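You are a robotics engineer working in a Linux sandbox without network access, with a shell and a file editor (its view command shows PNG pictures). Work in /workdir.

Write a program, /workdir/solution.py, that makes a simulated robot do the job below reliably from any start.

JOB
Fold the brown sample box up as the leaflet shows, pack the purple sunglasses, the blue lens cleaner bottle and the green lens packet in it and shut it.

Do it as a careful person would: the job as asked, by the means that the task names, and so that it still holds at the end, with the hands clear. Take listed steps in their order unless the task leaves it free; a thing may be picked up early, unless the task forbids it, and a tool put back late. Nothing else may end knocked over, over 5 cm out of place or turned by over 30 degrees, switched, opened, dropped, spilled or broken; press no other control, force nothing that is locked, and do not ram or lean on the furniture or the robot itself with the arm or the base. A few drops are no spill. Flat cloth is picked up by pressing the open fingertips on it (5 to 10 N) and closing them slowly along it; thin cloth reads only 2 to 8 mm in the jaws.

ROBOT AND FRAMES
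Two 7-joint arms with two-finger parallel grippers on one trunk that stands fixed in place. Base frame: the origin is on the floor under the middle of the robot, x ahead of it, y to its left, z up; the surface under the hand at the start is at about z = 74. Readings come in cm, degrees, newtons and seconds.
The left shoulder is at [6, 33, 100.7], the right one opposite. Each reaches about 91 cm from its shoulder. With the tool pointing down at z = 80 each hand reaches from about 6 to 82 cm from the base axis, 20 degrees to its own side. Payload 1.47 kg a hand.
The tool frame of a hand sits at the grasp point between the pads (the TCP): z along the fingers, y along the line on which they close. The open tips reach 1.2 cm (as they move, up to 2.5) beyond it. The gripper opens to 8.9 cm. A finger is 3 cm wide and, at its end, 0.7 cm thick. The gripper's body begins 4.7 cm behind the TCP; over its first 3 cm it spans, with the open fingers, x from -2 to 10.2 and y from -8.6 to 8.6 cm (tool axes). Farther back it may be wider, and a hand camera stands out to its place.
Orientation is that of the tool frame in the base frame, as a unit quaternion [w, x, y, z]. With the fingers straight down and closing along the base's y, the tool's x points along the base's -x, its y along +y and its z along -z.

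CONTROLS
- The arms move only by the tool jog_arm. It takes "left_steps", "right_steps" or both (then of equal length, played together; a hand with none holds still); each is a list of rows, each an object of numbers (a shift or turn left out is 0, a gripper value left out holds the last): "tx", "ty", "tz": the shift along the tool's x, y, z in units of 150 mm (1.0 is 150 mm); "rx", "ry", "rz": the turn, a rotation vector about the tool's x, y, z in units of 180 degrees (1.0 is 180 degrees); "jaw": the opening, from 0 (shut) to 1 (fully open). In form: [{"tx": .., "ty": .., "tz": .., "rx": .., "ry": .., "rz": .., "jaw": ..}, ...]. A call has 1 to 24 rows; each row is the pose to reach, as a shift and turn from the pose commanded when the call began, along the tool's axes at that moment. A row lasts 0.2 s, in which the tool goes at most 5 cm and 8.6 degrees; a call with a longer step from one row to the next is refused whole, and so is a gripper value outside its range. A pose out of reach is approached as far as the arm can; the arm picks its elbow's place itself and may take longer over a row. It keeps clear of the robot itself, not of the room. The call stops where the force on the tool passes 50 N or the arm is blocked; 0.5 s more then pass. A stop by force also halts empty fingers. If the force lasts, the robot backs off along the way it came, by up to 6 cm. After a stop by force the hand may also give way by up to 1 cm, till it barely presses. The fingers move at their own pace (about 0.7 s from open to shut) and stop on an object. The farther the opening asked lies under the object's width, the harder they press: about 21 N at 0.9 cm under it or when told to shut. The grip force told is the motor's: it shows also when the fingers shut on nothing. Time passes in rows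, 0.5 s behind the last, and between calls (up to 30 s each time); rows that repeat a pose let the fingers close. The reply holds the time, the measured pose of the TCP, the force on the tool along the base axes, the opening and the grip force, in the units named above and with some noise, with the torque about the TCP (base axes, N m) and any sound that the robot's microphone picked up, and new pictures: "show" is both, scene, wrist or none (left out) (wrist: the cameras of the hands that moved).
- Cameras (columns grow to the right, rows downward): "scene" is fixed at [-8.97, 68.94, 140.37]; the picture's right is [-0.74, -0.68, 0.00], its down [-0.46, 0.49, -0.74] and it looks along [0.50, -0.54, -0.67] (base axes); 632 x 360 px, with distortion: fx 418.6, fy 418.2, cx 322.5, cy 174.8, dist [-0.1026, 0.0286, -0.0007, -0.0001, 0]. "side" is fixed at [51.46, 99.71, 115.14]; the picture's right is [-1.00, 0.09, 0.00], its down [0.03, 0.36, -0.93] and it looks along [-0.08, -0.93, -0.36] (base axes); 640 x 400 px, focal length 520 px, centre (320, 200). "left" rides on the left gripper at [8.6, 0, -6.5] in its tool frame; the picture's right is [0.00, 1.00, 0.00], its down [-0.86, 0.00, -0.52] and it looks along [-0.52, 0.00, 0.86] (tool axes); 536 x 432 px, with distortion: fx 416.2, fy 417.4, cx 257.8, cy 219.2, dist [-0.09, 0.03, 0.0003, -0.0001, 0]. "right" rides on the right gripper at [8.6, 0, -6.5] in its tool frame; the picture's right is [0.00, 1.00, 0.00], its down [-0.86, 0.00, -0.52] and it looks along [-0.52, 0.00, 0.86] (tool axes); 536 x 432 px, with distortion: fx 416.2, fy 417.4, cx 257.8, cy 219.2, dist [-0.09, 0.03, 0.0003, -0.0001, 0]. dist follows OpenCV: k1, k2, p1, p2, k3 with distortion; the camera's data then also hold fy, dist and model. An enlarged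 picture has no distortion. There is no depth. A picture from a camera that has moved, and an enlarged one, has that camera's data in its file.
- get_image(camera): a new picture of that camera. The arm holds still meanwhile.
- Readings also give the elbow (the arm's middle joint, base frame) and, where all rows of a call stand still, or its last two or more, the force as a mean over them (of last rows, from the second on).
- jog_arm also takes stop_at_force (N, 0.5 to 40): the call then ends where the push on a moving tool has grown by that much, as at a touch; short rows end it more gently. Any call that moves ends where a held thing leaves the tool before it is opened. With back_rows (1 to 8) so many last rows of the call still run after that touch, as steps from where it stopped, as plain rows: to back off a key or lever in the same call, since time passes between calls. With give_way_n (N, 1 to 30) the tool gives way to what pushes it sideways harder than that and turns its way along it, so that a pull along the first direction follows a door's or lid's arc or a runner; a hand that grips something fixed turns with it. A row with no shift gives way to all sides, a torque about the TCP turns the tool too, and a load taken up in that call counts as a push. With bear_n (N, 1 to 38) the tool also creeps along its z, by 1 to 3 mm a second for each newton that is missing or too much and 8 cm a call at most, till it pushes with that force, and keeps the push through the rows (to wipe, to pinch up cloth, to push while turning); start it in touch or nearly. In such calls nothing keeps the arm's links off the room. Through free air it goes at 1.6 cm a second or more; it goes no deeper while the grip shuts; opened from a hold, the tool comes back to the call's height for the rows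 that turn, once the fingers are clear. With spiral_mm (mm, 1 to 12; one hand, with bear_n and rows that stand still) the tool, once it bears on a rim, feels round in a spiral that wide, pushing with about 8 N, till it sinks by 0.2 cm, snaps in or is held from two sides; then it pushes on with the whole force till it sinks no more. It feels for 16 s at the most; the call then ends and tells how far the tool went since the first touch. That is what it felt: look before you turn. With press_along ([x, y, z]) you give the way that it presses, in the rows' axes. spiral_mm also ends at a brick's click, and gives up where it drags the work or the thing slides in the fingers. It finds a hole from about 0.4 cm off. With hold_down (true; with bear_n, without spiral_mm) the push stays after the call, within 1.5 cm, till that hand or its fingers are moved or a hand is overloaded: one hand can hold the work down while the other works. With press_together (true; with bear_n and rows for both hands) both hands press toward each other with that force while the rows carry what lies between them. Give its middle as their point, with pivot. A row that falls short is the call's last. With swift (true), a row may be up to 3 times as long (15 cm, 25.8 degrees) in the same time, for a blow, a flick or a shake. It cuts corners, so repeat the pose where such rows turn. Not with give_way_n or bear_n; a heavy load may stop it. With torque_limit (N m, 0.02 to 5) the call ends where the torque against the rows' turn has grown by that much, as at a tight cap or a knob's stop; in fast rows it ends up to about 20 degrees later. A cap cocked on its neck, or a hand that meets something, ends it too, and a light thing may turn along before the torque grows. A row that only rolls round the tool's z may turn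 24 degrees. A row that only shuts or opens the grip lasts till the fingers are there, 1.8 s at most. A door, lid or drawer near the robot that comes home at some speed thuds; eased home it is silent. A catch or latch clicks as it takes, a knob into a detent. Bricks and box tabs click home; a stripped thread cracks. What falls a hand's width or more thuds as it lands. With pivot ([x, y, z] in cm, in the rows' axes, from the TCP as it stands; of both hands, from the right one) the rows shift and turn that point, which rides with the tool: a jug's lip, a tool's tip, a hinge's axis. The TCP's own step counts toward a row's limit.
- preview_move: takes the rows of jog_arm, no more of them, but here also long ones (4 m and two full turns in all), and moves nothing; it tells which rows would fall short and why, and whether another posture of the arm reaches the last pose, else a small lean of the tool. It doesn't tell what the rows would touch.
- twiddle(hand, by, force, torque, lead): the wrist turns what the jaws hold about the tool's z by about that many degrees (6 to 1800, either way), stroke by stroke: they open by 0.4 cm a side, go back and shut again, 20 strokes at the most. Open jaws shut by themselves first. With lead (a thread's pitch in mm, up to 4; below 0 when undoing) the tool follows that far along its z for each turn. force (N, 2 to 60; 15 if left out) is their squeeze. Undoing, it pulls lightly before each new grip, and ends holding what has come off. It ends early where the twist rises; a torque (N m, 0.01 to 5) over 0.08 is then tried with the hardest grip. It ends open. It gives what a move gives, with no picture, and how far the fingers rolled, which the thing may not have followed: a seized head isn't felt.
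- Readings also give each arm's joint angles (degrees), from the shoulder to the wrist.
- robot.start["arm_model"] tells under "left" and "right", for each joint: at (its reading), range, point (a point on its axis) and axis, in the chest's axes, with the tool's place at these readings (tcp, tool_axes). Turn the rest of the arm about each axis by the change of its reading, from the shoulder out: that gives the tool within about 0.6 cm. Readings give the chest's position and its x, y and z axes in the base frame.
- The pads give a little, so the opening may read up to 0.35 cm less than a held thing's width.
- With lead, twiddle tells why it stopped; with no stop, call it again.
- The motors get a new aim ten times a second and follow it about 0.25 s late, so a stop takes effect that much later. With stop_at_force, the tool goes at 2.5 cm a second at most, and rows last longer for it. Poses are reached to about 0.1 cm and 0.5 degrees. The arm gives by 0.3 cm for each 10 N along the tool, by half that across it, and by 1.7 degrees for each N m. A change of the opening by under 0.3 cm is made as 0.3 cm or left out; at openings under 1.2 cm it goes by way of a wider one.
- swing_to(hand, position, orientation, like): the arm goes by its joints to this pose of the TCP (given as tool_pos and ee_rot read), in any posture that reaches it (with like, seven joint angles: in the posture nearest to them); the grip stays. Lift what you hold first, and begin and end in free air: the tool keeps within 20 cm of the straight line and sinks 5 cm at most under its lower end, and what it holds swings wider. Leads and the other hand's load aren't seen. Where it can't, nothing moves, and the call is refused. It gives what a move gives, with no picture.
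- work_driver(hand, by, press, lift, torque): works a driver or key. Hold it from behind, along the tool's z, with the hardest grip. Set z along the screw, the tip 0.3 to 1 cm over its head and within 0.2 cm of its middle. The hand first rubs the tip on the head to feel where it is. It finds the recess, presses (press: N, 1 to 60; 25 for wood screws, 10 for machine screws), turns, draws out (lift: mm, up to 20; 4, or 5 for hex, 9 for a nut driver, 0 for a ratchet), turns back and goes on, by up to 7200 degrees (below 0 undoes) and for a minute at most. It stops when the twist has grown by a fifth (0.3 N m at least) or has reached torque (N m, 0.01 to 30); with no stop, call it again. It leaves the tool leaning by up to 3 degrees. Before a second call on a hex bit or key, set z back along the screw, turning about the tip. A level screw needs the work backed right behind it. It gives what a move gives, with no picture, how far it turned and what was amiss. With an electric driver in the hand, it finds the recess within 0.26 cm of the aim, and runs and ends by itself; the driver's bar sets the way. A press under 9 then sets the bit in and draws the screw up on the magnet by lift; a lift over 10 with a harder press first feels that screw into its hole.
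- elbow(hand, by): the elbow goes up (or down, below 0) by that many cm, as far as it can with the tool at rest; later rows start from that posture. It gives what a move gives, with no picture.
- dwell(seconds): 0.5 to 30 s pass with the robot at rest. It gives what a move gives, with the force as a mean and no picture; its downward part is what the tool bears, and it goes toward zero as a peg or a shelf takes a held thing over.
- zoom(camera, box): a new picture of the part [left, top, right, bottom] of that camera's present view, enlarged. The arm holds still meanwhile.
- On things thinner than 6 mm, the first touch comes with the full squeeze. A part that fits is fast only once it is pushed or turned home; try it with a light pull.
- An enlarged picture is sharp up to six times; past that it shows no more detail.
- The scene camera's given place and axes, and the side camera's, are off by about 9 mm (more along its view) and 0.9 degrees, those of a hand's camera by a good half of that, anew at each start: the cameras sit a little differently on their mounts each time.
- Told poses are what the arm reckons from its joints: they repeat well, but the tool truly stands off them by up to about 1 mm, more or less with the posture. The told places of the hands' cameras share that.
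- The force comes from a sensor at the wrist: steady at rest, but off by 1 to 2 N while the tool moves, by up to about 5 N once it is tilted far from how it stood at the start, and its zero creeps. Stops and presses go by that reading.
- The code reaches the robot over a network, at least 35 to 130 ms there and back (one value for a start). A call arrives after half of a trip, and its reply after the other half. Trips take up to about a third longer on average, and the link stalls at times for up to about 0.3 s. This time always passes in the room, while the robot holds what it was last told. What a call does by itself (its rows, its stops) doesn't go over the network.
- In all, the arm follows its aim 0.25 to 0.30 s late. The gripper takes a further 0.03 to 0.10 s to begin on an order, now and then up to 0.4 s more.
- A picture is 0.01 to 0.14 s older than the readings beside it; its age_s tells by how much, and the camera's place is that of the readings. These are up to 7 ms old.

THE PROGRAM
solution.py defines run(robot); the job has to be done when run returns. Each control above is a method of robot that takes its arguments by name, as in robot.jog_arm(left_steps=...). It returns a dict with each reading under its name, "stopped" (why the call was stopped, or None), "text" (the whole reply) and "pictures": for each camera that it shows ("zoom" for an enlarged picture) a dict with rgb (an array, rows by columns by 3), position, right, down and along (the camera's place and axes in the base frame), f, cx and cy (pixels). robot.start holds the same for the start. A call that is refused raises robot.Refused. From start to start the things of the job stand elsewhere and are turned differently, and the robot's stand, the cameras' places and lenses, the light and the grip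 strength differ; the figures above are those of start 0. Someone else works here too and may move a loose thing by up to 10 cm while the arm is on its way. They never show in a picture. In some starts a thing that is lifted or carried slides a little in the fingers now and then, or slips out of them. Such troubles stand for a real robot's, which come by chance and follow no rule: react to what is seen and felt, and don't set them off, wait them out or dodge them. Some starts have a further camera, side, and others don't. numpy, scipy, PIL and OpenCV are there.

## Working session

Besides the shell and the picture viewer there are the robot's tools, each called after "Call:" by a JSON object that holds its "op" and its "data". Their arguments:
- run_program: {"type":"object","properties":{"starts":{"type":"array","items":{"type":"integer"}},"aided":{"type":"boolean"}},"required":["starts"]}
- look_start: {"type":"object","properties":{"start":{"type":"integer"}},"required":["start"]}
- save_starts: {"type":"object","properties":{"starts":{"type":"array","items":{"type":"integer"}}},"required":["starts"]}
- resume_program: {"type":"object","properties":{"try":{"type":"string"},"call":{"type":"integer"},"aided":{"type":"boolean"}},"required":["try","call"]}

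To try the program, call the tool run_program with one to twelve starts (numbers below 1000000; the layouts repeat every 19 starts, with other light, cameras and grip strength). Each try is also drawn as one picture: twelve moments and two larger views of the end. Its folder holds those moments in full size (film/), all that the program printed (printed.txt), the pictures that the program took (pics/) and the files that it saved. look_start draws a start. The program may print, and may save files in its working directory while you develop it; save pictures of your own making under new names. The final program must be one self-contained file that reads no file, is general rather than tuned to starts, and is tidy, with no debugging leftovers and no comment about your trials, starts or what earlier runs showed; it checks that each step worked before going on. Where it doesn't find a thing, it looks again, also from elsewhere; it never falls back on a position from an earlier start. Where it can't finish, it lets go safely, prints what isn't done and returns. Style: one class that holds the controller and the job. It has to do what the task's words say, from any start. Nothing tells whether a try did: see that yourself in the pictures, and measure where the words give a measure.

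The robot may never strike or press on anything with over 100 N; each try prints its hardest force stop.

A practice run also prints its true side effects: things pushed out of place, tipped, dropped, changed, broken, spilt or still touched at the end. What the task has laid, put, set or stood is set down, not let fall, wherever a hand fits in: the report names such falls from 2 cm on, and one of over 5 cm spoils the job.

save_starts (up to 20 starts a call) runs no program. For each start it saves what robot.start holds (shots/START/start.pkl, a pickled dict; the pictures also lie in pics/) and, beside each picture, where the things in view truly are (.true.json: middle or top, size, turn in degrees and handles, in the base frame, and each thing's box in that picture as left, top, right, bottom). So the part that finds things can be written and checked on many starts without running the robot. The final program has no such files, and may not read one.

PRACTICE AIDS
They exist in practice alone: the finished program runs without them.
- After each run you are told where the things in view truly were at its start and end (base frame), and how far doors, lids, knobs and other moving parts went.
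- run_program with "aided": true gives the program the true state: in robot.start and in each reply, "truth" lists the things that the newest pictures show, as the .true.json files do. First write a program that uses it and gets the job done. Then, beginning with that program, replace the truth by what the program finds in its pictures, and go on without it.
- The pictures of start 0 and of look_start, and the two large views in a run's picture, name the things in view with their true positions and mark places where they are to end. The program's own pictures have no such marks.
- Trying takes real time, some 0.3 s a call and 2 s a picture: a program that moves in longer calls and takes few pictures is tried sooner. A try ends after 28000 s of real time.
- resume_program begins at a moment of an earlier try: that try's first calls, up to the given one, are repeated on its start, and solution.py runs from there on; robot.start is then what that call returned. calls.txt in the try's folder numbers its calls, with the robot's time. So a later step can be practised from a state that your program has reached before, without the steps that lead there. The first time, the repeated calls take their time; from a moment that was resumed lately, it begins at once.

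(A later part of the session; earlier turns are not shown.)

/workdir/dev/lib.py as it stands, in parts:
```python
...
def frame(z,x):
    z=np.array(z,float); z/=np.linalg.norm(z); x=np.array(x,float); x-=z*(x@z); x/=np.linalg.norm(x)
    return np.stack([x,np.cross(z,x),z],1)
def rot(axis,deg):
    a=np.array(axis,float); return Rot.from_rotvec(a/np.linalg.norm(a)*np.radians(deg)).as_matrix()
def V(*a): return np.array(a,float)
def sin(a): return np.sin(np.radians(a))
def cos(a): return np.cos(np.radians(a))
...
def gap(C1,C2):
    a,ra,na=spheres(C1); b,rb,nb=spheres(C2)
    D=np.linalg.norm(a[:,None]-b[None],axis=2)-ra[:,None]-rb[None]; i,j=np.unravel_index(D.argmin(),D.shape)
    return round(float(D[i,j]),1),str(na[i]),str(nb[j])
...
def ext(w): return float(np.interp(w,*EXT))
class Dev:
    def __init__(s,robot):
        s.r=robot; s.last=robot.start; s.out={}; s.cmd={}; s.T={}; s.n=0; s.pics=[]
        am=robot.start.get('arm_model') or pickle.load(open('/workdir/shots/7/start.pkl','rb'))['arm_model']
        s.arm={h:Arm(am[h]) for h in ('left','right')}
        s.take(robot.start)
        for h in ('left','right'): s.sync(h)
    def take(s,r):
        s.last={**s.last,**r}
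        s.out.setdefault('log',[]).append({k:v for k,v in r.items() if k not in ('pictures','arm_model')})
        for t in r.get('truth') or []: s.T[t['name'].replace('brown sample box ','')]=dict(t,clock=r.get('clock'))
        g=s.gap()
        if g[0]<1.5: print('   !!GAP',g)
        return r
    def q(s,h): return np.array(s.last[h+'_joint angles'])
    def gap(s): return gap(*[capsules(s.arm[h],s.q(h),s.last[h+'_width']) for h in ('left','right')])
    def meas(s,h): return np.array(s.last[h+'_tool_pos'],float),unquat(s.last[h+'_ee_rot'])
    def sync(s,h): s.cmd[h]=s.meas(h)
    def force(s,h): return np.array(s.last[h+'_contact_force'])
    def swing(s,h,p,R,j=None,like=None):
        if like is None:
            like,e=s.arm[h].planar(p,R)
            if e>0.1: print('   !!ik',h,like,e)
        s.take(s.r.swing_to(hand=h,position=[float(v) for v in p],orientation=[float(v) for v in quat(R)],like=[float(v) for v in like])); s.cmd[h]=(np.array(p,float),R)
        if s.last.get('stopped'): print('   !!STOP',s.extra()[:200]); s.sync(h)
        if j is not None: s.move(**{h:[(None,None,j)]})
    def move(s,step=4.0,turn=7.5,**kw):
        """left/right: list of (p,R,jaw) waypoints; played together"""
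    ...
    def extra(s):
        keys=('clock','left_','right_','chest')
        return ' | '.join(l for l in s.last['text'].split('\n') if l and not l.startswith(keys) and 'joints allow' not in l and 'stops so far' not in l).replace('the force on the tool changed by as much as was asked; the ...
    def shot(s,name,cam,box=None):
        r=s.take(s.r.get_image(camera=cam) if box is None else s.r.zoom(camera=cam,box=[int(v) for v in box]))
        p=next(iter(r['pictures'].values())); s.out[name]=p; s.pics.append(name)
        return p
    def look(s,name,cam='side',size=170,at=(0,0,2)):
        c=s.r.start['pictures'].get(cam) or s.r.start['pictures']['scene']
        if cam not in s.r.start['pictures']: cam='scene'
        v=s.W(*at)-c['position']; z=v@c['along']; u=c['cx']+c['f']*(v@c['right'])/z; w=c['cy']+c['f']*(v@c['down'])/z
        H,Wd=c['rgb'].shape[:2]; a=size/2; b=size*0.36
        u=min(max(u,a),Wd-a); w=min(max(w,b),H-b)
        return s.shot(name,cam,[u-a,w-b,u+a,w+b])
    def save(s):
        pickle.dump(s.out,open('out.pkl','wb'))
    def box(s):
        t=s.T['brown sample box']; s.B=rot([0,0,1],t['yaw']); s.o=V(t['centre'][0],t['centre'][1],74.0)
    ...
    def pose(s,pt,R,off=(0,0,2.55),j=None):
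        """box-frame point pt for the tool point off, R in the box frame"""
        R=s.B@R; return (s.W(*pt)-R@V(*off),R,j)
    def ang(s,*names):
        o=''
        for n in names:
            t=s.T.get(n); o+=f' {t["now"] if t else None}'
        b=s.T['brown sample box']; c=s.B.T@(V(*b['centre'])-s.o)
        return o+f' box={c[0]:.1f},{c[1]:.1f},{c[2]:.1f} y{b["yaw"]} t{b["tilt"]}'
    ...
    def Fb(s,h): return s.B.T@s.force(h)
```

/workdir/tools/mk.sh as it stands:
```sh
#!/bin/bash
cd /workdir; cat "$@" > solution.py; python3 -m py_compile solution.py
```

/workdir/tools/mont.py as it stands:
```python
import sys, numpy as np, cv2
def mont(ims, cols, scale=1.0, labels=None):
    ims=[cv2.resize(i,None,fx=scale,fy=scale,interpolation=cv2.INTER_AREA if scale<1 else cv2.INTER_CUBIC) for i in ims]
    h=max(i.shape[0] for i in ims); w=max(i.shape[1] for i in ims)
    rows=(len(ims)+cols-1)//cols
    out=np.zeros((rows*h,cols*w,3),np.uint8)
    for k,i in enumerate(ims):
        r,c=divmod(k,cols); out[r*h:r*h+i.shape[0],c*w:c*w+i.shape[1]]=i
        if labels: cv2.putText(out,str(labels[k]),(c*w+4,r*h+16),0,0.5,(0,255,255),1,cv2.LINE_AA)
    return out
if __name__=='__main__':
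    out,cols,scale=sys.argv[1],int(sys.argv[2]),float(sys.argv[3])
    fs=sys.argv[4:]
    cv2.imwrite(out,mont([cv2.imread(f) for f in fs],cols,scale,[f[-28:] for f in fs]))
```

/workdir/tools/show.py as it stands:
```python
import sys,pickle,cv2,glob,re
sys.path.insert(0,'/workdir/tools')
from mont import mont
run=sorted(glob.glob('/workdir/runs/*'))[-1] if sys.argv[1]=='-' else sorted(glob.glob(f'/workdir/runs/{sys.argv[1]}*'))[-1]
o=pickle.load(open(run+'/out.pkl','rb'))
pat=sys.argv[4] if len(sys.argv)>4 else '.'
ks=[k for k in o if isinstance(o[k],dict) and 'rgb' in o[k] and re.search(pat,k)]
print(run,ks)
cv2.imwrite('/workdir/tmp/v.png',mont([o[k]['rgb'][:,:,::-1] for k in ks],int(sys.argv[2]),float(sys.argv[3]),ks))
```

```bash
cd /workdir
cat > dev/prim.py <<'E'
Z=V(0,0,1); X=V(1,0,0); Y=V(0,1,0)
def down(c,u=None,lean=0):
    """tool pointing down, camera toward c, body leaning toward u (box frame)"""
    R=frame([0,0,-1],c)
    return R if not lean else rot(np.cross(Z,u),lean)@R
class Job(Dev):
    def pad(d,u,c,s,v,z,w,tilt):
        u=V(*u); R=down(c,u,tilt); sg=np.sign(R[:,1]@u)
        return d.pose(u*s+V(*v,0)+Z*z,R,(0,sg*w/2,ext(w)),w/8.88)
    def noseoff(d,R,u):
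        a,b=R[:,0]@u,R[:,1]@u
        return V(-1.5*np.sign(a),0,2.48) if abs(a)>abs(b) else V(0,-0.6*np.sign(b),2.48)
    def nose(d,u,c,s,v,z,tilt):
        R=down(c,u,tilt); return d.pose(u*s+V(*v,0)+Z*z,R,d.noseoff(R,u),0)
    def hold(d,h,xy,R,w=0,n=22,off=(0,0),swing=False,z0=0.3):
        P=lambda z:d.pose((*xy,z),R,(*off,ext(w)),w/8.88)
        if swing: d.swing(h,*P(12))
        else: d.move(**{h:[P(9)]})
        d.move(**{h:[P(z0+0.6)]}); d.sync(h); f0=d.force(h)
        p,Rw,j=P(z0); rad=p-d.arm[h].pt[0]; rad[2]=0; rad/=np.linalg.norm(rad)
        d.move(**{h:[(p,Rw),(p-Z*n/30-rad*0.012*n,Rw)]},step=0.4); F=d.force(h)-f0; o=f'hold {d.B.T@F}'
        d.move(**{h:[(d.cmd[h][0]+V(F[0]/40,F[1]/40,(F[2]-n)/35),Rw)]}); F=d.force(h)-f0
        print(o,d.B.T@F,d.ang()); d.box()
    def up(d,h,dz=9):
        p,R=d.meas(h); d.move(**{h:[(p+Z*0.3,None),(p+Z*dz,None)]}); d.sync(h)
    def table(d,h,G):
        d.move(**{h:[G(3),G(0.5)]}); d.sync(h); d.f0=d.Fb(h)
        d.move(**{h:G(-1)},step=0.2,stop_at_force=2); z=d.meas(h)[0][2]-G(0)[0][2]
        d.move(**{h:G(z+0.4)}); d.sync(h); return z
    def side(d,h,sx,wait=0,first='nose',top=138):
        u=V(sx,0,0); c=Y; name=('right' if sx>0 else 'left')+' side'
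        def pr(tag): print(tag,(d.Fb(h)-d.f0)[::2].round(1),d.ang(name))
        N=lambda s,z,t=0:d.nose(u,c,s,(0,0),z,t)
        G=N if first=='nose' else lambda s,z:d.pad(u,c,s,(0,0),z,7.08,3.2)
        z=d.table(h,lambda z:G(14.4,z))
        d.move(**{h:[G(14.2,z-0.1),G(12.95,z-0.1)]},step=0.4); pr(f'push z={z:.2f}')
        for aa in ((5,10,15),(22,30)):
            d.move(**{h:[G(9.12+3.85*cos(a),z+4.2*sin(a)) for a in aa]}); pr(aa[-1])
        d.move(**{h:[G(12.8,z+1.0),G(15,z+1.0),N(15,z+1.0),N(14.3,z+0.1)]}); pr('free')
        def arc(a):
            pen=np.interp(a,[10,45,90],[0.45,0.3,0.1])
            return N(9.12+4.53*cos(a)+0.15*sin(a)-pen,z+max(0.1,4.53*sin(a)-0.15*cos(a)-0.5),a/9)
        for aa in ((8,),(14,22,30),(40,50),(60,70,80,90)):
            d.move(**{h:[arc(a) for a in aa]}); pr(aa[-1])
        def T(a,r=3.7): return N(9.12+r*cos(a)+0.15*sin(a),0.15+r*sin(a)-0.15*cos(a),15)
        d.move(**{h:[T(b) for b in np.linspace(95,top,6)]}); pr('bend')
        if wait: d.take(d.r.dwell(seconds=wait)); pr('wait')
        d.move(**{h:[T(b) for b in np.linspace(top,70,6)]+[N(12.5,3.5,15),N(12.5,9,15)]},step=2); pr('free')
    def ear(d,h,sx,sy,top,lean=15):
        nm=('right' if sx>0 else 'left'); names=(nm+' side',nm+(' back' if sy>0 else ' front')+' ear')
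        R=down(V(0,1,0),V(sx,0,0),lean); a=80; e=V(sx*cos(a),0,sin(a)); n=V(-sx*sin(a),0,cos(a)); y=V(0,sy,0)
        def P(b,up=0,out=0):
            m=y*sin(b)-n*cos(b); mx,my=abs(m@R[:,0]),abs(m@R[:,1])
            p=V(sx*9.12,sy*7.1,0.15)+(y*cos(b)+n*sin(b))*3.8+m*(0.15+max(1.5*mx+0.6*my,0.75*mx+1.28*my)+out)
            p=p+e*(1.8-p[2])/e[2]
            return d.pose(p+Z*up,R,(0,0,2.5),0)
        def pr(tag): print(tag,(d.Fb(h)-d.f0).round(1),d.ang(*names))
        d.move(**{h:[P(0,7,1.5),P(0,0,1.5)]}); d.f0=d.Fb(h)
        d.move(**{h:[P(b) for b in range(0,46,9)]}); pr(45)
        d.move(**{h:[P(b) for b in range(54,91,9)]}); pr(90)
        d.move(**{h:[P(b) for b in np.linspace(99,top,8)]}); pr(top)
        d.move(**{h:[P(b) for b in np.linspace(top,60,8)]+[P(60,7)]}); pr('free')
E
cat > dev/e7.py <<'E'
def run(robot):
    d=Job(robot); d.box(); c=Y
    d.swing('right',*d.nose(X,c,18,(0,0),12,0))
    d.hold('left',(-4,0),down(c,-X,20),swing=True); d.shot('s','side')
    d.side('right',1)
    d.up('left'); d.move(left=d.nose(-X,c,14.3,(0,0),9,0))
    d.hold('right',(4,0),down(c,X,20))
    d.side('left',-1,wait=20,first='pad')
    d.ear('left',-1,-1,150); d.ear('left',-1,1,170)
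    d.look('a',size=200)
    print(d.q('left'),d.q('right'))
    d.save()
E
tools/mk.sh dev/lib.py dev/prim.py dev/e7.py
```

```text
(no output)
```

Call:
{"op": "run_program", "data": {"starts": [7], "aided": true}}

```text
start 7: the program ran to its end; ended at 99 s after 52 calls; force stops 0; side effects: sample box is still touched; picture: runs/017_start7/film.png
truly, at the start (base frame, cm): brown sample box middle [41.4, 15.5, 74.1], turned -92.0 degrees; purple sunglasses middle [33.6, -15.5, 76.3], turned 104.0 degrees; brown sample box inside top [41.6, 15.5, 74.3], turned -92.0 degrees; blue lens cleaner bottle middle [42.9, -17.9, 75.6], turned 108.0 degrees; green lens packet middle [40.9, -9.7, 75.4], turned 99.0 degrees; goods tray middle [38.4, -14.4, 74.5], turned 104.0 degrees; brown sample box left side middle [41.7, 26.9, 74.1], turned to 0.0 degrees (shut 90.0, open 0.0); brown sample box back wall middle [51.1, 15.3, 74.1], turned to -0.0 degrees (shut 90.0, open 0.0); brown sample box front wall middle [31.7, 15.8, 74.1], turned to -0.0 degrees (shut 90.0, open 0.0); brown sample box left back ear middle [51.3, 26.6, 74.1], turned to 0.0 degrees (shut 90.0, open 0.0); brown sample box left front ear middle [31.8, 27.2, 74.1], turned to -0.0 degrees (shut 90.0, open 0.0); brown sample box wall top middle [29.1, 15.9, 74.1], turned to -0.0 degrees (shut 90.0, open 0.0); brown sample box right side middle [41.1, 4.1, 74.1], turned to 0.0 degrees (shut 90.0, open 0.0); brown sample box inner wall middle [26.6, 16.0, 74.1], turned to 0.0 degrees (shut 90.0, open 0.0); brown sample box right back ear middle [50.7, 3.9, 74.1], turned to 0.0 degrees (shut 90.0, open 0.0); brown sample box right front ear middle [31.1, 4.4, 74.1], turned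 to -0.0 degrees (shut 90.0, open 0.0)
truly, at the end (base frame, cm): brown sample box middle [41.4, 15.6, 74.1], turned -92.0 degrees; purple sunglasses middle [33.6, -15.5, 76.3], turned 104.0 degrees; brown sample box inside top [41.6, 15.5, 74.3], turned -92.0 degrees; blue lens cleaner bottle middle [42.9, -17.9, 75.6], turned 108.0 degrees; green lens packet middle [40.9, -9.7, 75.4], turned 99.0 degrees; brown sample box right side middle [41.1, 4.1, 74.2], turned to 0.7 degrees (shut 90.0, open 0.0); brown sample box back wall middle [51.1, 15.3, 74.1], turned to -0.0 degrees (shut 90.0, open 0.0); brown sample box front wall middle [31.8, 15.9, 74.2], turned to 0.0 degrees (shut 90.0, open 0.0); brown sample box left back ear middle [51.4, 26.6, 74.2], turned to 0.0 degrees (shut 90.0, open 0.0); brown sample box right back ear middle [50.7, 3.9, 74.2], turned to 0.1 degrees (shut 90.0, open 0.0); brown sample box right front ear middle [31.2, 4.5, 74.2], turned to 0.0 degrees (shut 90.0, open 0.0); brown sample box wall top middle [29.2, 15.9, 74.2], turned to -0.0 degrees (shut 90.0, open 0.0); brown sample box left lid wing middle [60.8, 25.4, 74.2], turned to 1.4 degrees (shut 90.0, open 0.0); brown sample box left side middle [41.8, 27.0, 74.2], turned to 0.5 degrees (shut 90.0, open 0.0); brown sample box inner wall middle [26.6, 16.0, 74.2], turned to -0.0 degrees (shut 90.0, open 0.0); brown sample box lid middle [60.2, 15.0, 74.2], turned to 0.1 degrees (shut 90.0, open 0.0)
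truly, parts that move: brown sample box left side turns from 90 (shut) to 0 (open) degrees: 0 at the start, 0 to 2.1 on the way, 0.5 at the end; brown sample box back wall turns from 90 (shut) to 0 (open) degrees: -0 at the start, -0 to 0.2 on the way, -0 at the end; brown sample box front wall turns from 90 (shut) to 0 (open) degrees: -0 at the start, -0 to -0 on the way, 0 at the end; brown sample box left back ear turns from 90 (shut) to 0 (open) degrees: 0 at the start, 0 to 0 on the way, 0 at the end; brown sample box left front ear turns from 90 (shut) to 0 (open) degrees: -0 at the start, -0 to -0 on the way, -0 at the end; brown sample box wall top turns from 90 (shut) to 0 (open) degrees: -0 at the start, -0 to -0 on the way, -0 at the end; brown sample box right side turns from 90 (shut) to 0 (open) degrees: 0 at the start, 0 to 10.8 on the way, 0.7 at the end; brown sample box inner wall turns from 90 (shut) to 0 (open) degrees: 0 at the start, 0 to 0 on the way, -0 at the end
hold [ 1.07 -2.06 17.8 ] [-0.59 -3.02 21.1 ]  box=0.0,0.0,0.1 y-92.0 t0
push z=-0.04 [5.8 5.8]  -0.0 box=-0.4,-0.0,0.1 y-92.0 t0
15 [ 3.7 -0.7]  5.7 box=-0.5,-0.0,0.3 y-92.0 t1
30 [ 6.1 -1.1]  10.8 box=-0.5,-0.0,0.5 y-92.0 t2
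free [-0.   0.3]  0.0 box=-0.5,-0.0,0.1 y-92.0 t0
8 [0.2 0.5]  -0.0 box=-0.5,-0.0,0.1 y-92.0 t0
30 [-0.1  0.3]  0.0 box=-0.5,-0.0,0.1 y-92.0 t0
50 [-0.3  0.6]  0.0 box=-0.5,-0.0,0.1 y-92.0 t0
90 [0.1 0.4]  0.0 box=-0.5,-0.0,0.1 y-92.0 t0
bend [-0.7  0.8]  0.0 box=-0.5,-0.0,0.1 y-92.0 t0
free [-0.8  0.3]  0.0 box=-0.5,-0.0,0.1 y-92.0 t0
hold [ 0.31 -0.19 10.  ] [ 2.46 -1.72 15.5 ]  box=-0.5,-0.0,0.1 y-92.0 t0
push z=-0.03 [-3.4  1. ]  0.9 box=0.5,0.1,0.1 y-92.0 t0
15 [-0.1  0.3]  0.5 box=0.5,0.1,0.1 y-92.0 t0
30 [-0.   0.1]  0.5 box=0.5,0.1,0.1 y-92.0 t0
free [-0.3  0.3]  0.5 box=0.5,0.1,0.1 y-92.0 t0
8 [-0.6  0. ]  0.5 box=0.5,0.1,0.1 y-92.0 t0
30 [-0.  0.]  0.5 box=0.5,0.1,0.1 y-92.0 t0
50 [-0.1  0. ]  0.5 box=0.5,0.1,0.1 y-92.0 t0
90 [-0.1  0. ]  0.5 box=0.5,0.1,0.1 y-92.0 t0
bend [-0.2  0.1]  0.5 box=0.5,0.1,0.1 y-92.0 t0
wait [-0.2  0.3]  0.5 box=0.4,0.0,0.1 y-92.0 t0
free [-0.  -0.1]  0.5 box=0.4,0.0,0.1 y-92.0 t0
45 [ 0.  -0.2  0. ]  0.5 -0.0 box=0.4,0.0,0.1 y-92.0 t0
90 [-0.2 -0.2  0.2]  0.5 -0.0 box=0.4,0.0,0.1 y-92.0 t0
150 [ 0.  -0.4 -0.1]  0.5 -0.0 box=0.4,0.0,0.1 y-92.0 t0
free [-0.1 -0.2  0.1]  0.5 -0.0 box=0.4,0.0,0.1 y-92.0 t0
45 [-0.1  0.1 -0.4]  0.5 0.0 box=0.4,0.0,0.1 y-92.0 t0
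90 [-0.   0.3 -0.5]  0.5 0.0 box=0.4,0.0,0.1 y-92.0 t0
170 [ 0.1  0.1 -0.3]  0.5 0.0 box=0.4,0.0,0.1 y-92.0 t0
free [0. 0. 0.]  0.5 0.0 box=0.4,0.0,0.1 y-92.0 t0
[  6.5   8.8   0.1 127.5  21.7  44.2 -10.9] [ 32.8  29.1  17.  121.7  18.9  15.2  31.2]
```

```bash
cd /workdir; python3 - <<'E'
import pickle
o=pickle.load(open('runs/017_start7/out.pkl','rb'))
for i,l in enumerate(o['log'][:16]):
    if 'left_width' in l: print(i,l['clock'],l['left_contact_force'],l['right_contact_force'],str(l.get('stopped'))[:30])
E
```

```text
0 0.0 [0.0, 0.0, 0.0] [0.0, 0.0, 0.0] None
1 4.3 [0.3, -0.1, -0.1] [0.1, 0.2, -0.1] None
2 5.7 [0.5, -0.2, 0.0] [0.1, 0.5, -0.1] None
3 9.3 [0.3, 0.0, 0.1] [0.2, 0.3, 0.4] None
4 10.7 [0.3, -0.1, -0.1] [0.1, 0.3, 0.5] None
5 11.9 [0.1, 0.1, 0.2] [0.3, 0.2, 0.6] None
6 13.3 [-2.0, -0.9, 18.0] [0.3, 0.3, 0.4] None
7 14.1 [-2.9, 0.8, 21.3] [0.3, 0.4, 0.5] None
9 15.5 [-3.0, 0.5, 21.5] [-0.1, 0.2, -0.2] None
10 17.1 [-0.7, 0.8, 3.9] [-0.2, -0.2, 1.1] stopped in row 5 (right hand):
11 18.1 [-0.7, 0.7, 3.9] [0.0, 0.3, 0.2] None
12 19.9 [0.2, 1.7, 3.5] [-0.4, -5.6, 5.6] None
13 21.1 [-0.4, 2.5, 5.1] [0.4, -3.5, -0.9] None
14 22.1 [-0.9, 3.8, 7.2] [-0.6, -5.9, -1.3] None
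15 23.5 [0.6, 0.8, 3.4] [0.0, 0.2, 0.1] None
```

```bash
cd /workdir
python3 - <<'E'
s=open('dev/prim.py').read()
a=s.index("        d.move(**{h:[(p,Rw),(p-Z*n/30"); b=s.index("    def up(")
s=s[:a]+"""        dirn=-Z-0.4*rad; dirn/=np.linalg.norm(dirn)
        d.move(**{h:[(p+Z*0.1,Rw)]*6},bear_n=n,hold_down=True,press_along=[float(v) for v in Rw.T@dirn]); F=d.force(h)-f0
        print('hold',d.B.T@F,d.ang()); d.box()
"""+s[b:]
s=s.replace("""N(14.3,z+0.1)]}); pr('free')""","""N(14.3,z+0.1)]}); pr('free')
        if d.T[name]['now']<4: d.save(); raise SystemExit""")
open('dev/prim.py','w').write(s)
s=open('dev/e7.py').read().replace('def run(','def main(')+"""
def run(robot):
    try: main(robot)
    except SystemExit: print('abort')
"""
open('dev/e7.py','w').write(s)
E
tools/mk.sh dev/lib.py dev/prim.py dev/e7.py
```

```text
(no output)
```

Call:
{"op": "run_program", "data": {"starts": [7], "aided": true}}

```text
start 7: the program ran to its end; ended at 99 s after 50 calls; force stops 0; side effects: sample box is still touched; sample box right side is still touched; picture: runs/018_start7/film.png
truly, at the start (base frame, cm): brown sample box middle [41.4, 15.5, 74.1], turned -92.0 degrees; purple sunglasses middle [33.6, -15.5, 76.3], turned 104.0 degrees; brown sample box inside top [41.6, 15.5, 74.3], turned -92.0 degrees; blue lens cleaner bottle middle [42.9, -17.9, 75.6], turned 108.0 degrees; green lens packet middle [40.9, -9.7, 75.4], turned 99.0 degrees; goods tray middle [38.4, -14.4, 74.5], turned 104.0 degrees; brown sample box left side middle [41.7, 26.9, 74.1], turned to 0.0 degrees (shut 90.0, open 0.0); brown sample box back wall middle [51.1, 15.3, 74.1], turned to -0.0 degrees (shut 90.0, open 0.0); brown sample box front wall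 middle [31.7, 15.8, 74.1], turned to -0.0 degrees (shut 90.0, open 0.0); brown sample box left back ear middle [51.3, 26.6, 74.1], turned to 0.0 degrees (shut 90.0, open 0.0); brown sample box left front ear middle [31.8, 27.2, 74.1], turned to -0.0 degrees (shut 90.0, open 0.0); brown sample box wall top middle [29.1, 15.9, 74.1], turned to -0.0 degrees (shut 90.0, open 0.0); brown sample box right side middle [41.1, 4.1, 74.1], turned to 0.0 degrees (shut 90.0, open 0.0); brown sample box inner wall middle [26.6, 16.0, 74.1], turned to 0.0 degrees (shut 90.0, open 0.0); brown sample box right back ear middle [50.7, 3.9, 74.1], turned to 0.0 degrees (shut 90.0, open 0.0); brown sample box right front ear middle [31.1, 4.4, 74.1], turned to -0.0 degrees (shut 90.0, open 0.0)
truly, at the end (base frame, cm): brown sample box middle [41.3, 15.6, 74.1], turned -92.0 degrees; purple sunglasses middle [33.6, -15.5, 76.3], turned 104.0 degrees; brown sample box inside top [41.5, 15.6, 74.3], turned -92.0 degrees; blue lens cleaner bottle middle [42.9, -17.9, 75.6], turned 108.0 degrees; green lens packet middle [40.9, -9.7, 75.4], turned 99.0 degrees; brown sample box right side middle [41.0, 5.5, 76.2], turned to 66.3 degrees (shut 90.0, open 0.0); brown sample box left back ear middle [48.8, 22.9, 77.1], turned to 85.7 degrees (shut 90.0, open 0.0); brown sample box right back ear middle [50.6, 5.3, 76.2], turned to 0.0 degrees (shut 90.0, open 0.0); brown sample box back wall middle [51.0, 15.3, 74.1], turned to 0.0 degrees (shut 90.0, open 0.0); brown sample box right front ear middle [31.1, 5.8, 76.2], turned to 0.0 degrees (shut 90.0, open 0.0); brown sample box front wall middle [31.6, 15.9, 74.2], turned to 0.0 degrees (shut 90.0, open 0.0); brown sample box wall top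 middle [29.0, 15.9, 74.2], turned to -0.0 degrees (shut 90.0, open 0.0); brown sample box left side middle [41.6, 25.5, 76.3], turned to 69.5 degrees (shut 90.0, open 0.0); brown sample box left lid wing middle [60.7, 25.5, 74.2], turned to 0.0 degrees (shut 90.0, open 0.0); brown sample box left front ear middle [33.8, 23.1, 77.2], turned to 77.2 degrees (shut 90.0, open 0.0); brown sample box lid middle [60.1, 15.1, 74.2], turned to -0.0 degrees (shut 90.0, open 0.0)
truly, parts that move: brown sample box left side turns from 90 (shut) to 0 (open) degrees: 0 at the start, 0 to 132.1 on the way, 69.5 at the end; brown sample box back wall turns from 90 (shut) to 0 (open) degrees: -0 at the start, -0 to -0 on the way, 0 at the end; brown sample box front wall turns from 90 (shut) to 0 (open) degrees: -0 at the start, -0 to -0 on the way, 0 at the end; brown sample box left back ear turns from 90 (shut) to 0 (open) degrees: 0 at the start, 0 to 166.7 on the way, 85.7 at the end; brown sample box left front ear turns from 90 (shut) to 0 (open) degrees: -0 at the start, -0 to 150.6 on the way, 77.2 at the end; brown sample box wall top turns from 90 (shut) to 0 (open) degrees: -0 at the start, -0 to -0 on the way, -0 at the end; brown sample box right side turns from 90 (shut) to 0 (open) degrees: 0 at the start, 0 to 133.2 on the way, 66.3 at the end; brown sample box inner wall turns from 90 (shut) to 0 (open) degrees: 0 at the start, 0 to 0 on the way, -0 at the end
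hold [ 1.63 -3.65 25.5 ]  box=0.0,0.0,0.1 y-92.0 t0
push z=-0.03 [11.3  7.5]  -0.0 box=0.0,0.0,0.1 y-92.0 t0
15 [ 8.1 -1.6]  10.1 box=-0.1,-0.0,0.1 y-92.0 t0
30 [ 8.7 -1.2]  22.8 box=-0.1,-0.0,0.1 y-92.0 t0
free [ 0.2 -0.1]  7.0 box=-0.1,-0.0,0.1 y-92.0 t0
8 [6.4 1.6]  5.3 box=-0.1,-0.0,0.1 y-92.0 t0
30 [ 4.6 -2.4]  23.4 box=-0.1,-0.0,0.1 y-92.0 t0
50 [5.7 0.6]  44.8 box=-0.1,-0.0,0.1 y-92.0 t0
90 [3.1 0.7]  86.8 box=-0.1,-0.0,0.1 y-92.0 t0
bend [1.4 3.3]  133.2 box=-0.1,-0.0,0.1 y-92.0 t0
free [-0.4 -0.2]  67.4 box=-0.1,-0.0,0.1 y-92.0 t0
hold [-0.55 -1.52 22.7 ]  box=-0.2,-0.1,0.1 y-92.0 t0
push z=-0.04 [-10.4   1.5]  -0.0 box=0.1,0.0,0.1 y-92.0 t0
15 [-9.4 -1.9]  13.2 box=0.1,-0.1,0.1 y-92.0 t0
30 [-8.8 -0.6]  27.4 box=0.1,-0.1,0.1 y-92.0 t0
free [-0.1 -0.1]  7.4 box=0.1,0.0,0.1 y-92.0 t0
8 [-6.9  0.5]  7.7 box=0.1,0.0,0.1 y-92.0 t0
30 [-5.6 -2.1]  26.9 box=0.1,0.0,0.2 y-92.0 t0
50 [-5.4 -0.4]  47.6 box=0.1,0.0,0.1 y-92.0 t0
90 [-3.6 -0.1]  87.1 box=0.1,0.0,0.1 y-92.0 t0
bend [-1.6  3. ]  131.4 box=0.1,0.0,0.1 y-92.0 t0
wait [-1.5  2.4]  132.1 box=0.1,0.0,0.1 y-92.0 t0
free [ 0.  -0.4]  78.5 box=0.1,0.0,0.1 y-92.0 t0
45 [-1.2 -0.6 -0.2]  89.5 38.8 box=0.1,0.0,0.1 y-92.0 t0
90 [-0.5 -1.4 -0.1]  87.7 91.0 box=0.1,0.0,0.1 y-92.0 t0
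150 [ 0.5 -0.8 -0.1]  72.7 150.6 box=0.1,0.0,0.1 y-92.0 t0
free [ 0.2 -0.1  0.1]  72.4 77.2 box=0.1,0.0,0.1 y-92.0 t0
45 [-1.4  0.5 -0.2]  88.8 37.7 box=0.1,0.0,0.1 y-92.0 t0
90 [-0.4  0.8  0.1]  86.7 88.8 box=0.1,0.0,0.1 y-92.0 t0
170 [ 0.2 -0.3  0.3]  69.5 166.7 box=0.1,0.0,0.1 y-92.0 t0
free [-0.4  0.1 -0.4]  69.5 85.7 box=0.1,0.0,0.1 y-92.0 t0
[  7.1   9.   -0.1 127.3  21.6  44.4 -10.5] [ 33.6  28.9  16.2 121.9  19.2  15.3  30.8]
```

```bash
cd /workdir
python3 - <<'E'
s=open('dev/prim.py').read()
a=s.index("        d.move(**{h:[T(b) for b in np.linspace(95,top,6)]}); pr('bend')"); b=s.index("    def ear(")
s=s[:a]+"""        for t in wait:
            d.move(**{h:[T(b) for b in np.linspace(95,top,6)]}); pr('bend')
            d.wait(t); pr(f'wait {t}')
            d.move(**{h:[T(b) for b in np.linspace(top,55,7)]},step=2); pr('free')
        d.move(**{h:[N(12.5,3.5,15),N(12.5,9,15)]})
    def wait(d,t):
        while t>0: d.take(d.r.dwell(seconds=min(t,30))); t-=30
"""+s[b:]
s=s.replace("def ear(d,h,sx,sy,top,lean=15):","def ear(d,h,sx,sy,top,wait=0,lean=10):").replace("a=80; e=","a=86; e=")
s=s.replace("""        d.move(**{h:[P(b) for b in range(0,46,9)]}); pr(45)
        d.move(**{h:[P(b) for b in range(54,91,9)]}); pr(90)
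        d.move(**{h:[P(b) for b in np.linspace(99,top,8)]}); pr(top)
""","""        d.move(**{h:[P(b) for b in np.linspace(0,top,16)]}); d.wait(wait); pr(f'{top} {wait}s')
""")
s=s.replace("for aa in ((5,10,15),(22,30)):","for aa in ((5,10,15,22,30,35),):").replace("((8,),(14,22,30),(40,50),(60,70,80,90))","((8,14,22,30,40,50,60,70,80,90),)")
s+='''
def run(robot):
    d=Job(robot); d.box()
    try: main(d)
    except SystemExit: print('abort')
    d.save()
'''
open('dev/prim.py','w').write(s)
E
cat > dev/e7.py <<'E'
def main(d):
    c=Y
    d.swing('right',*d.nose(X,c,18,(0,0),12,0))
    d.hold('left',(-2.5,0),down(-X,-X,15),swing=True); d.shot('s','side')
    d.side('right',1,wait=(0,10,20,30,30))
    d.up('left'); d.move(left=d.nose(-X,c,14.3,(0,0),9,0))
    d.hold('right',(2.5,0),down(X,X,15))
    d.side('left',-1,wait=(60,))
    d.ear('left',-1,-1,140,30); d.ear('left',-1,1,150,15)
    d.up('right'); d.move(right=d.nose(X,c,14.3,(0,0),10,0))
    d.hold('left',(-2.5,0),down(-X,-X,15)); d.shot('s','scene')
    d.ear('right',1,-1,160,10); d.ear('right',1,1,130,60)
    d.look('a',size=200)
    print(d.q('left'),d.q('right'))
E
tools/mk.sh dev/lib.py dev/prim.py dev/e7.py
```

```text
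(no output)
```

Call:
{"op": "run_program", "data": {"starts": [7], "aided": true}}

```text
start 7: the program ran to its end; ended at 393 s after 70 calls; force stops 0; side effects: sample box is still touched; picture: runs/019_start7/film.png
truly, at the start (base frame, cm): brown sample box middle [41.4, 15.5, 74.1], turned -92.0 degrees; purple sunglasses middle [33.6, -15.5, 76.3], turned 104.0 degrees; brown sample box inside top [41.6, 15.5, 74.3], turned -92.0 degrees; blue lens cleaner bottle middle [42.9, -17.9, 75.6], turned 108.0 degrees; green lens packet middle [40.9, -9.7, 75.4], turned 99.0 degrees; goods tray middle [38.4, -14.4, 74.5], turned 104.0 degrees; brown sample box left side middle [41.7, 26.9, 74.1], turned to 0.0 degrees (shut 90.0, open 0.0); brown sample box back wall middle [51.1, 15.3, 74.1], turned to -0.0 degrees (shut 90.0, open 0.0); brown sample box front wall middle [31.7, 15.8, 74.1], turned to -0.0 degrees (shut 90.0, open 0.0); brown sample box left back ear middle [51.3, 26.6, 74.1], turned to 0.0 degrees (shut 90.0, open 0.0); brown sample box left front ear middle [31.8, 27.2, 74.1], turned to -0.0 degrees (shut 90.0, open 0.0); brown sample box wall top middle [29.1, 15.9, 74.1], turned to -0.0 degrees (shut 90.0, open 0.0); brown sample box right side middle [41.1, 4.1, 74.1], turned to 0.0 degrees (shut 90.0, open 0.0); brown sample box inner wall middle [26.6, 16.0, 74.1], turned to 0.0 degrees (shut 90.0, open 0.0); brown sample box right back ear middle [50.7, 3.9, 74.1], turned to 0.0 degrees (shut 90.0, open 0.0); brown sample box right front ear middle [31.1, 4.4, 74.1], turned to -0.0 degrees (shut 90.0, open 0.0)
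truly, at the end (base frame, cm): brown sample box middle [41.5, 15.4, 74.1], turned -91.0 degrees; purple sunglasses middle [33.6, -15.5, 76.3], turned 104.0 degrees; brown sample box inside top [41.7, 15.4, 74.3], turned -91.0 degrees; blue lens cleaner bottle middle [42.9, -17.9, 75.6], turned 108.0 degrees; green lens packet middle [40.9, -9.7, 75.4], turned 99.0 degrees; brown sample box left side middle [41.7, 25.2, 76.3], turned to 74.0 degrees (shut 90.0, open 0.0); brown sample box left back ear middle [48.9, 22.5, 77.0], turned to 86.1 degrees (shut 90.0, open 0.0); brown sample box left front ear middle [34.3, 22.6, 77.1], turned to 83.0 degrees (shut 90.0, open 0.0); brown sample box right back ear middle [49.0, 8.0, 76.9], turned to 75.8 degrees (shut 90.0, open 0.0); brown sample box back wall middle [51.2, 15.1, 74.1], turned to 0.0 degrees (shut 90.0, open 0.0); brown sample box front wall middle [31.8, 15.6, 74.2], turned to 0.0 degrees (shut 90.0, open 0.0); brown sample box right front ear middle [34.4, 8.7, 76.9], turned to 92.2 degrees (shut 90.0, open 0.0); brown sample box right side middle [41.2, 5.8, 76.4], turned to 78.0 degrees (shut 90.0, open 0.0); brown sample box wall top middle [29.2, 15.7, 74.2], turned to -0.0 degrees (shut 90.0, open 0.0); brown sample box right lid wing middle [60.3, 4.5, 74.2], turned to 0.0 degrees (shut 90.0, open 0.0); brown sample box inner wall middle [26.7, 15.8, 74.2], turned to -0.0 degrees (shut 90.0, open 0.0)
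truly, parts that move: brown sample box left side turns from 90 (shut) to 0 (open) degrees: 0 at the start, 0 to 131.1 on the way, 74 at the end; brown sample box back wall turns from 90 (shut) to 0 (open) degrees: -0 at the start, -0 to -0 on the way, 0 at the end; brown sample box front wall turns from 90 (shut) to 0 (open) degrees: -0 at the start, -0 to -0 on the way, 0 at the end; brown sample box left back ear turns from 90 (shut) to 0 (open) degrees: 0 at the start, 0 to 145.2 on the way, 86.1 at the end; brown sample box left front ear turns from 90 (shut) to 0 (open) degrees: -0 at the start, -0 to 140.7 on the way, 83 at the end; brown sample box wall top turns from 90 (shut) to 0 (open) degrees: -0 at the start, -0 to -0 on the way, -0 at the end; brown sample box right side turns from 90 (shut) to 0 (open) degrees: 0 at the start, 0 to 132.8 on the way, 78 at the end; brown sample box inner wall turns from 90 (shut) to 0 (open) degrees: 0 at the start, 0 to 0 on the way, -0 at the end
hold [-0.81 -5.43 25.9 ]  box=0.0,0.0,0.1 y-92.0 t0
push z=0.00 [10.9  6.6]  -0.0 box=0.0,0.0,0.1 y-92.0 t0
35 [ 9.8 -0.3]  28.6 box=0.0,0.0,0.1 y-92.0 t0
free [ 0.1 -0.6]  10.4 box=-0.1,-0.0,0.1 y-92.0 t0
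90 [2.9 1.5]  85.3 box=-0.3,0.1,0.1 y-92.0 t0
bend [1.2 2.8]  130.9 box=-0.3,0.1,0.1 y-92.0 t0
wait 0 [1.2 2.8]  130.9 box=-0.3,0.1,0.1 y-92.0 t0
free [-0.7 -0.5]  65.0 box=-0.3,0.2,0.1 y-92.0 t0
bend [1.4 2.6]  132.2 box=-0.3,0.2,0.1 y-92.0 t0
wait 10 [0.9 2.3]  132.8 box=-0.3,0.2,0.1 y-92.0 t0
free [-1.  -0.4]  78.6 box=-0.2,0.2,0.1 y-92.0 t0
bend [0.3 2.5]  132.3 box=-0.2,0.2,0.1 y-92.0 t0
wait 20 [0.6 2.2]  132.0 box=-0.2,0.2,0.1 y-92.0 t0
free [-1.2 -0.1]  78.0 box=-0.2,0.2,0.1 y-92.0 t0
bend [-0.   2.6]  131.9 box=-0.2,0.2,0.1 y-92.0 t0
wait 30 [0.1 2.2]  132.5 box=-0.2,0.2,0.1 y-92.0 t0
free [-0.5 -0.7]  78.3 box=-0.2,0.2,0.1 y-92.0 t0
bend [1.2 2.1]  132.7 box=-0.2,0.2,0.1 y-92.0 t0
wait 30 [0.9 2.3]  132.8 box=-0.2,0.2,0.1 y-92.0 t0
free [-0.7 -0.3]  78.0 box=-0.2,0.2,0.1 y-92.0 t0
hold [ 1.04 -1.06 22.7 ]  box=-0.2,0.1,0.1 y-92.0 t0
push z=-0.07 [-11.9   2.4]  0.0 box=0.0,0.0,0.1 y-92.0 t0
35 [-10.4   1.8]  32.9 box=0.1,0.0,0.1 y-92.0 t0
free [-0.1  0.2]  12.7 box=0.1,0.0,0.1 y-92.0 t0
90 [-3.2  0.1]  86.0 box=0.2,0.0,0.1 y-92.0 t0
bend [-1.8  3.2]  128.8 box=0.2,0.0,0.1 y-92.0 t0
wait 60 [-1.7  2.2]  131.1 box=0.2,0.1,0.1 y-92.0 t0
free [0.4 0.2]  77.9 box=0.2,0.1,0.1 y-92.0 t0
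140 30s [-0.2 -0.5 -0.3]  77.1 139.6 box=0.1,0.1,0.1 y-91.0 t0
free [-0.3 -0.2  0. ]  75.5 83.0 box=0.1,0.1,0.1 y-91.0 t0
150 15s [0.2 0.6 0.3]  74.2 144.6 box=0.1,0.1,0.1 y-91.0 t0
free [ 0.1 -0.2  0. ]  74.1 86.1 box=0.1,0.1,0.1 y-91.0 t0
hold [-0.46 -3.92 23.6 ]  box=0.3,-0.1,0.1 y-91.0 t0
160 10s [-0.4  0.1  0.1]  73.1 154.8 box=0.0,0.0,0.1 y-91.0 t0
free [ 0.3  0.  -0.3]  73.0 92.3 box=0.0,0.0,0.1 y-91.0 t0
130 60s [-0.   0.8  0.1]  80.0 127.6 box=-0.0,0.1,0.1 y-91.0 t0
free [-0.1  0.3 -0.1]  78.0 75.8 box=-0.0,0.1,0.1 y-91.0 t0
[ 15.7   6.6   3.1 148.9  36.3  23.6  73.3] [33.7 30.1  7.1 97.6  5.7 45.9 36.9]
```

```bash
cd /workdir; python3 tools/show.py - 1 1 '^a$'; tail -3 runs/019*/calls.txt
```

```text
/workdir/runs/019_start7 ['a']
68 390.4 s dwell
69 392.9 s jog_arm
70 393.0 s zoom
```

```bash
cd /workdir
python3 - <<'E'
import cv2,pickle,numpy as np
o=pickle.load(open('runs/019_start7/out.pkl','rb'))
a=o['a']['rgb'][:,:,::-1]; s=pickle.load(open('shots/7/start.pkl','rb'))['pictures']['side']['rgb'][:,:,::-1]
a=cv2.resize(a,(int(a.shape[1]*400/a.shape[0]),400))
cv2.imwrite('tmp/v.png',np.hstack([a,s]))
E
```

```text
(no output)
```

View /workdir/tmp/v.png

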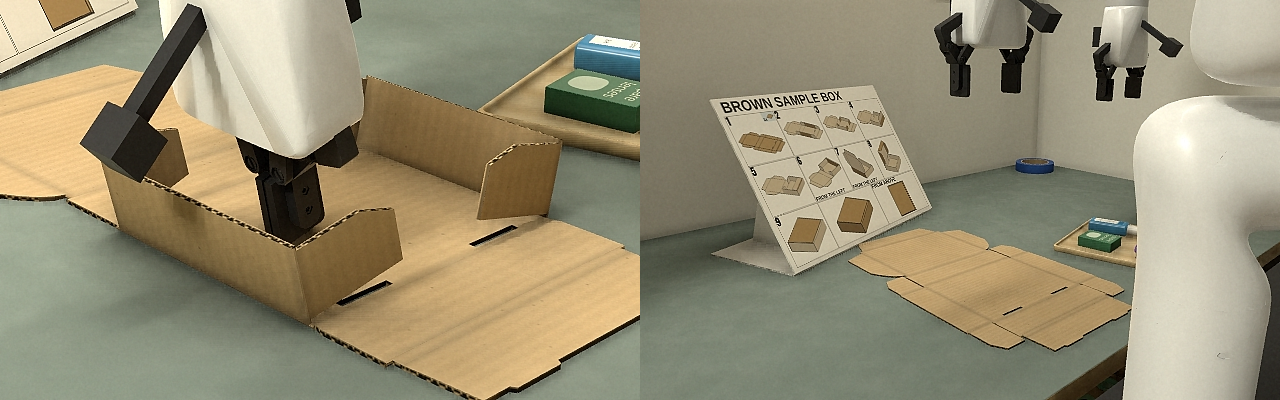

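```bash
cd /workdir; python3 - <<'E'
s=open('dev/lib.py').read()
s=s.replace("""        c=s.r.start['pictures'].get(cam) or s.r.start['pictures']['scene']
        if cam not in s.r.start['pictures']: cam='scene'
""","""        if cam not in s.cams: s.cams[cam]=s.shot('_',cam)
        c=s.cams[cam]
""").replace("s.T={}; s.n=0;","s.T={}; s.cams={}; s.n=0;")
open('dev/lib.py','w').write(s)
s=open('dev/prim.py').read()
s=s.replace("""    d=Job(robot); d.box()
""","""    d=Job(robot)
    if 'left_width' not in d.last: d.wait(0.5)
    for h in ('left','right'): d.sync(h)
    if 'brown sample box' not in d.T: d.shot('_','side')
    d.box()
""")
open('dev/prim.py','w').write(s)
s=open('dev/lib.py').read()
s=s.replace("""        s.take(robot.start)
        for h in ('left','right'): s.sync(h)
""","""        s.take(robot.start)
""").replace("        g=s.gap()\n","        g=s.gap() if 'left_width' in s.last else (9,)\n")
open('dev/lib.py','w').write(s)
E
cat > dev/e9.py <<'E'
def main(d):
    h='right'; u=-Y; c=X; v=(1,0)
    names=('front wall','wall top','inner wall','left side','left front ear','right side','right front ear')
    def pr(tag): print(tag,(d.Fb(h)-d.f0).round(1),d.ang(*names),d.last['right_width'])
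    N=lambda s,z,t=0:d.nose(u,c,s,v,z,t)
    d.up('left'); d.move(right=[d.nose(X,Y,16,(0,-10),11,0),N(18,10)])
    d.hold('left',(-3,4),down(Y,Y,22)); d.look('a',size=200)
    z=d.table(h,lambda z:N(17.9,z))
    d.move(right=[N(17.7,z-0.1),N(16.5,z-0.1)],step=0.4); pr('push')
    d.move(right=[N(7.4+9.1*cos(a),z+9.4*sin(a)) for a in (3,6,10,15,20,27,35)]); pr(35)
    d.move(right=[N(16.4,z+2.6),N(18.5,z+2.6),N(18,z+0.8)]); pr('free')
    def arc(a):
        pen=np.interp(a,[10,45,90],[0.4,0.3,0.1])
        return N(7.4+9.7*cos(a)+0.15*sin(a)-pen,z+9.7*sin(a)-0.15*cos(a)-0.55,0)
    for aa in ((9,14,20,30,40,50),(60,70,80),(85,90)):
        d.move(right=[arc(a) for a in aa]); pr(aa[-1])
    d.look('b',size=200)
    def top(f,r=4.5): return N(7.4-r*sin(f)+0.15*cos(f),4.68+r*cos(f)+0.15*sin(f))
    for ff in ((8,15),(22,30),(40,50),(60,70,78)):
        d.move(right=[top(f) for f in ff]); pr(f'top {ff[-1]}')
    d.look('c',size=200)
    A=lambda s,z,w:d.pad(Y,c,-s,v,z,w,0)
    d.move(right=[A(3.55,5.75,w) for w in (1.2,2.4,3.6,4.8,4.8)]); pr('open')
    def low(t,r=3.2):
        s=6.7-r*cos(t)-0.15*sin(t); return A(s,4.68-r*sin(t)+0.15*cos(t),7.55-s+np.interp(t,[0,30,60],[0.6,0.3,0]))
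    for tt in ((0,10),(20,30),(40,50),(60,),(70,),(80,)):
        d.move(right=[low(t) for t in tt]); pr(f'low {tt[-1]}')
    d.look('d',size=200)
    d.move(right=[A(6.55,1.5,1.0)]*3); pr('shut'); print(d.extra())
    d.move(right=[(None,None,0)]*3); pr('shut0'); print(d.extra())
    d.wait(3); d.move(right=[(None,None,0.4)]*3); pr('open')
    d.up('right'); pr('up'); d.look('e',size=200)
E
tools/mk.sh dev/lib.py dev/prim.py dev/e9.py
```

```text
(no output)
```

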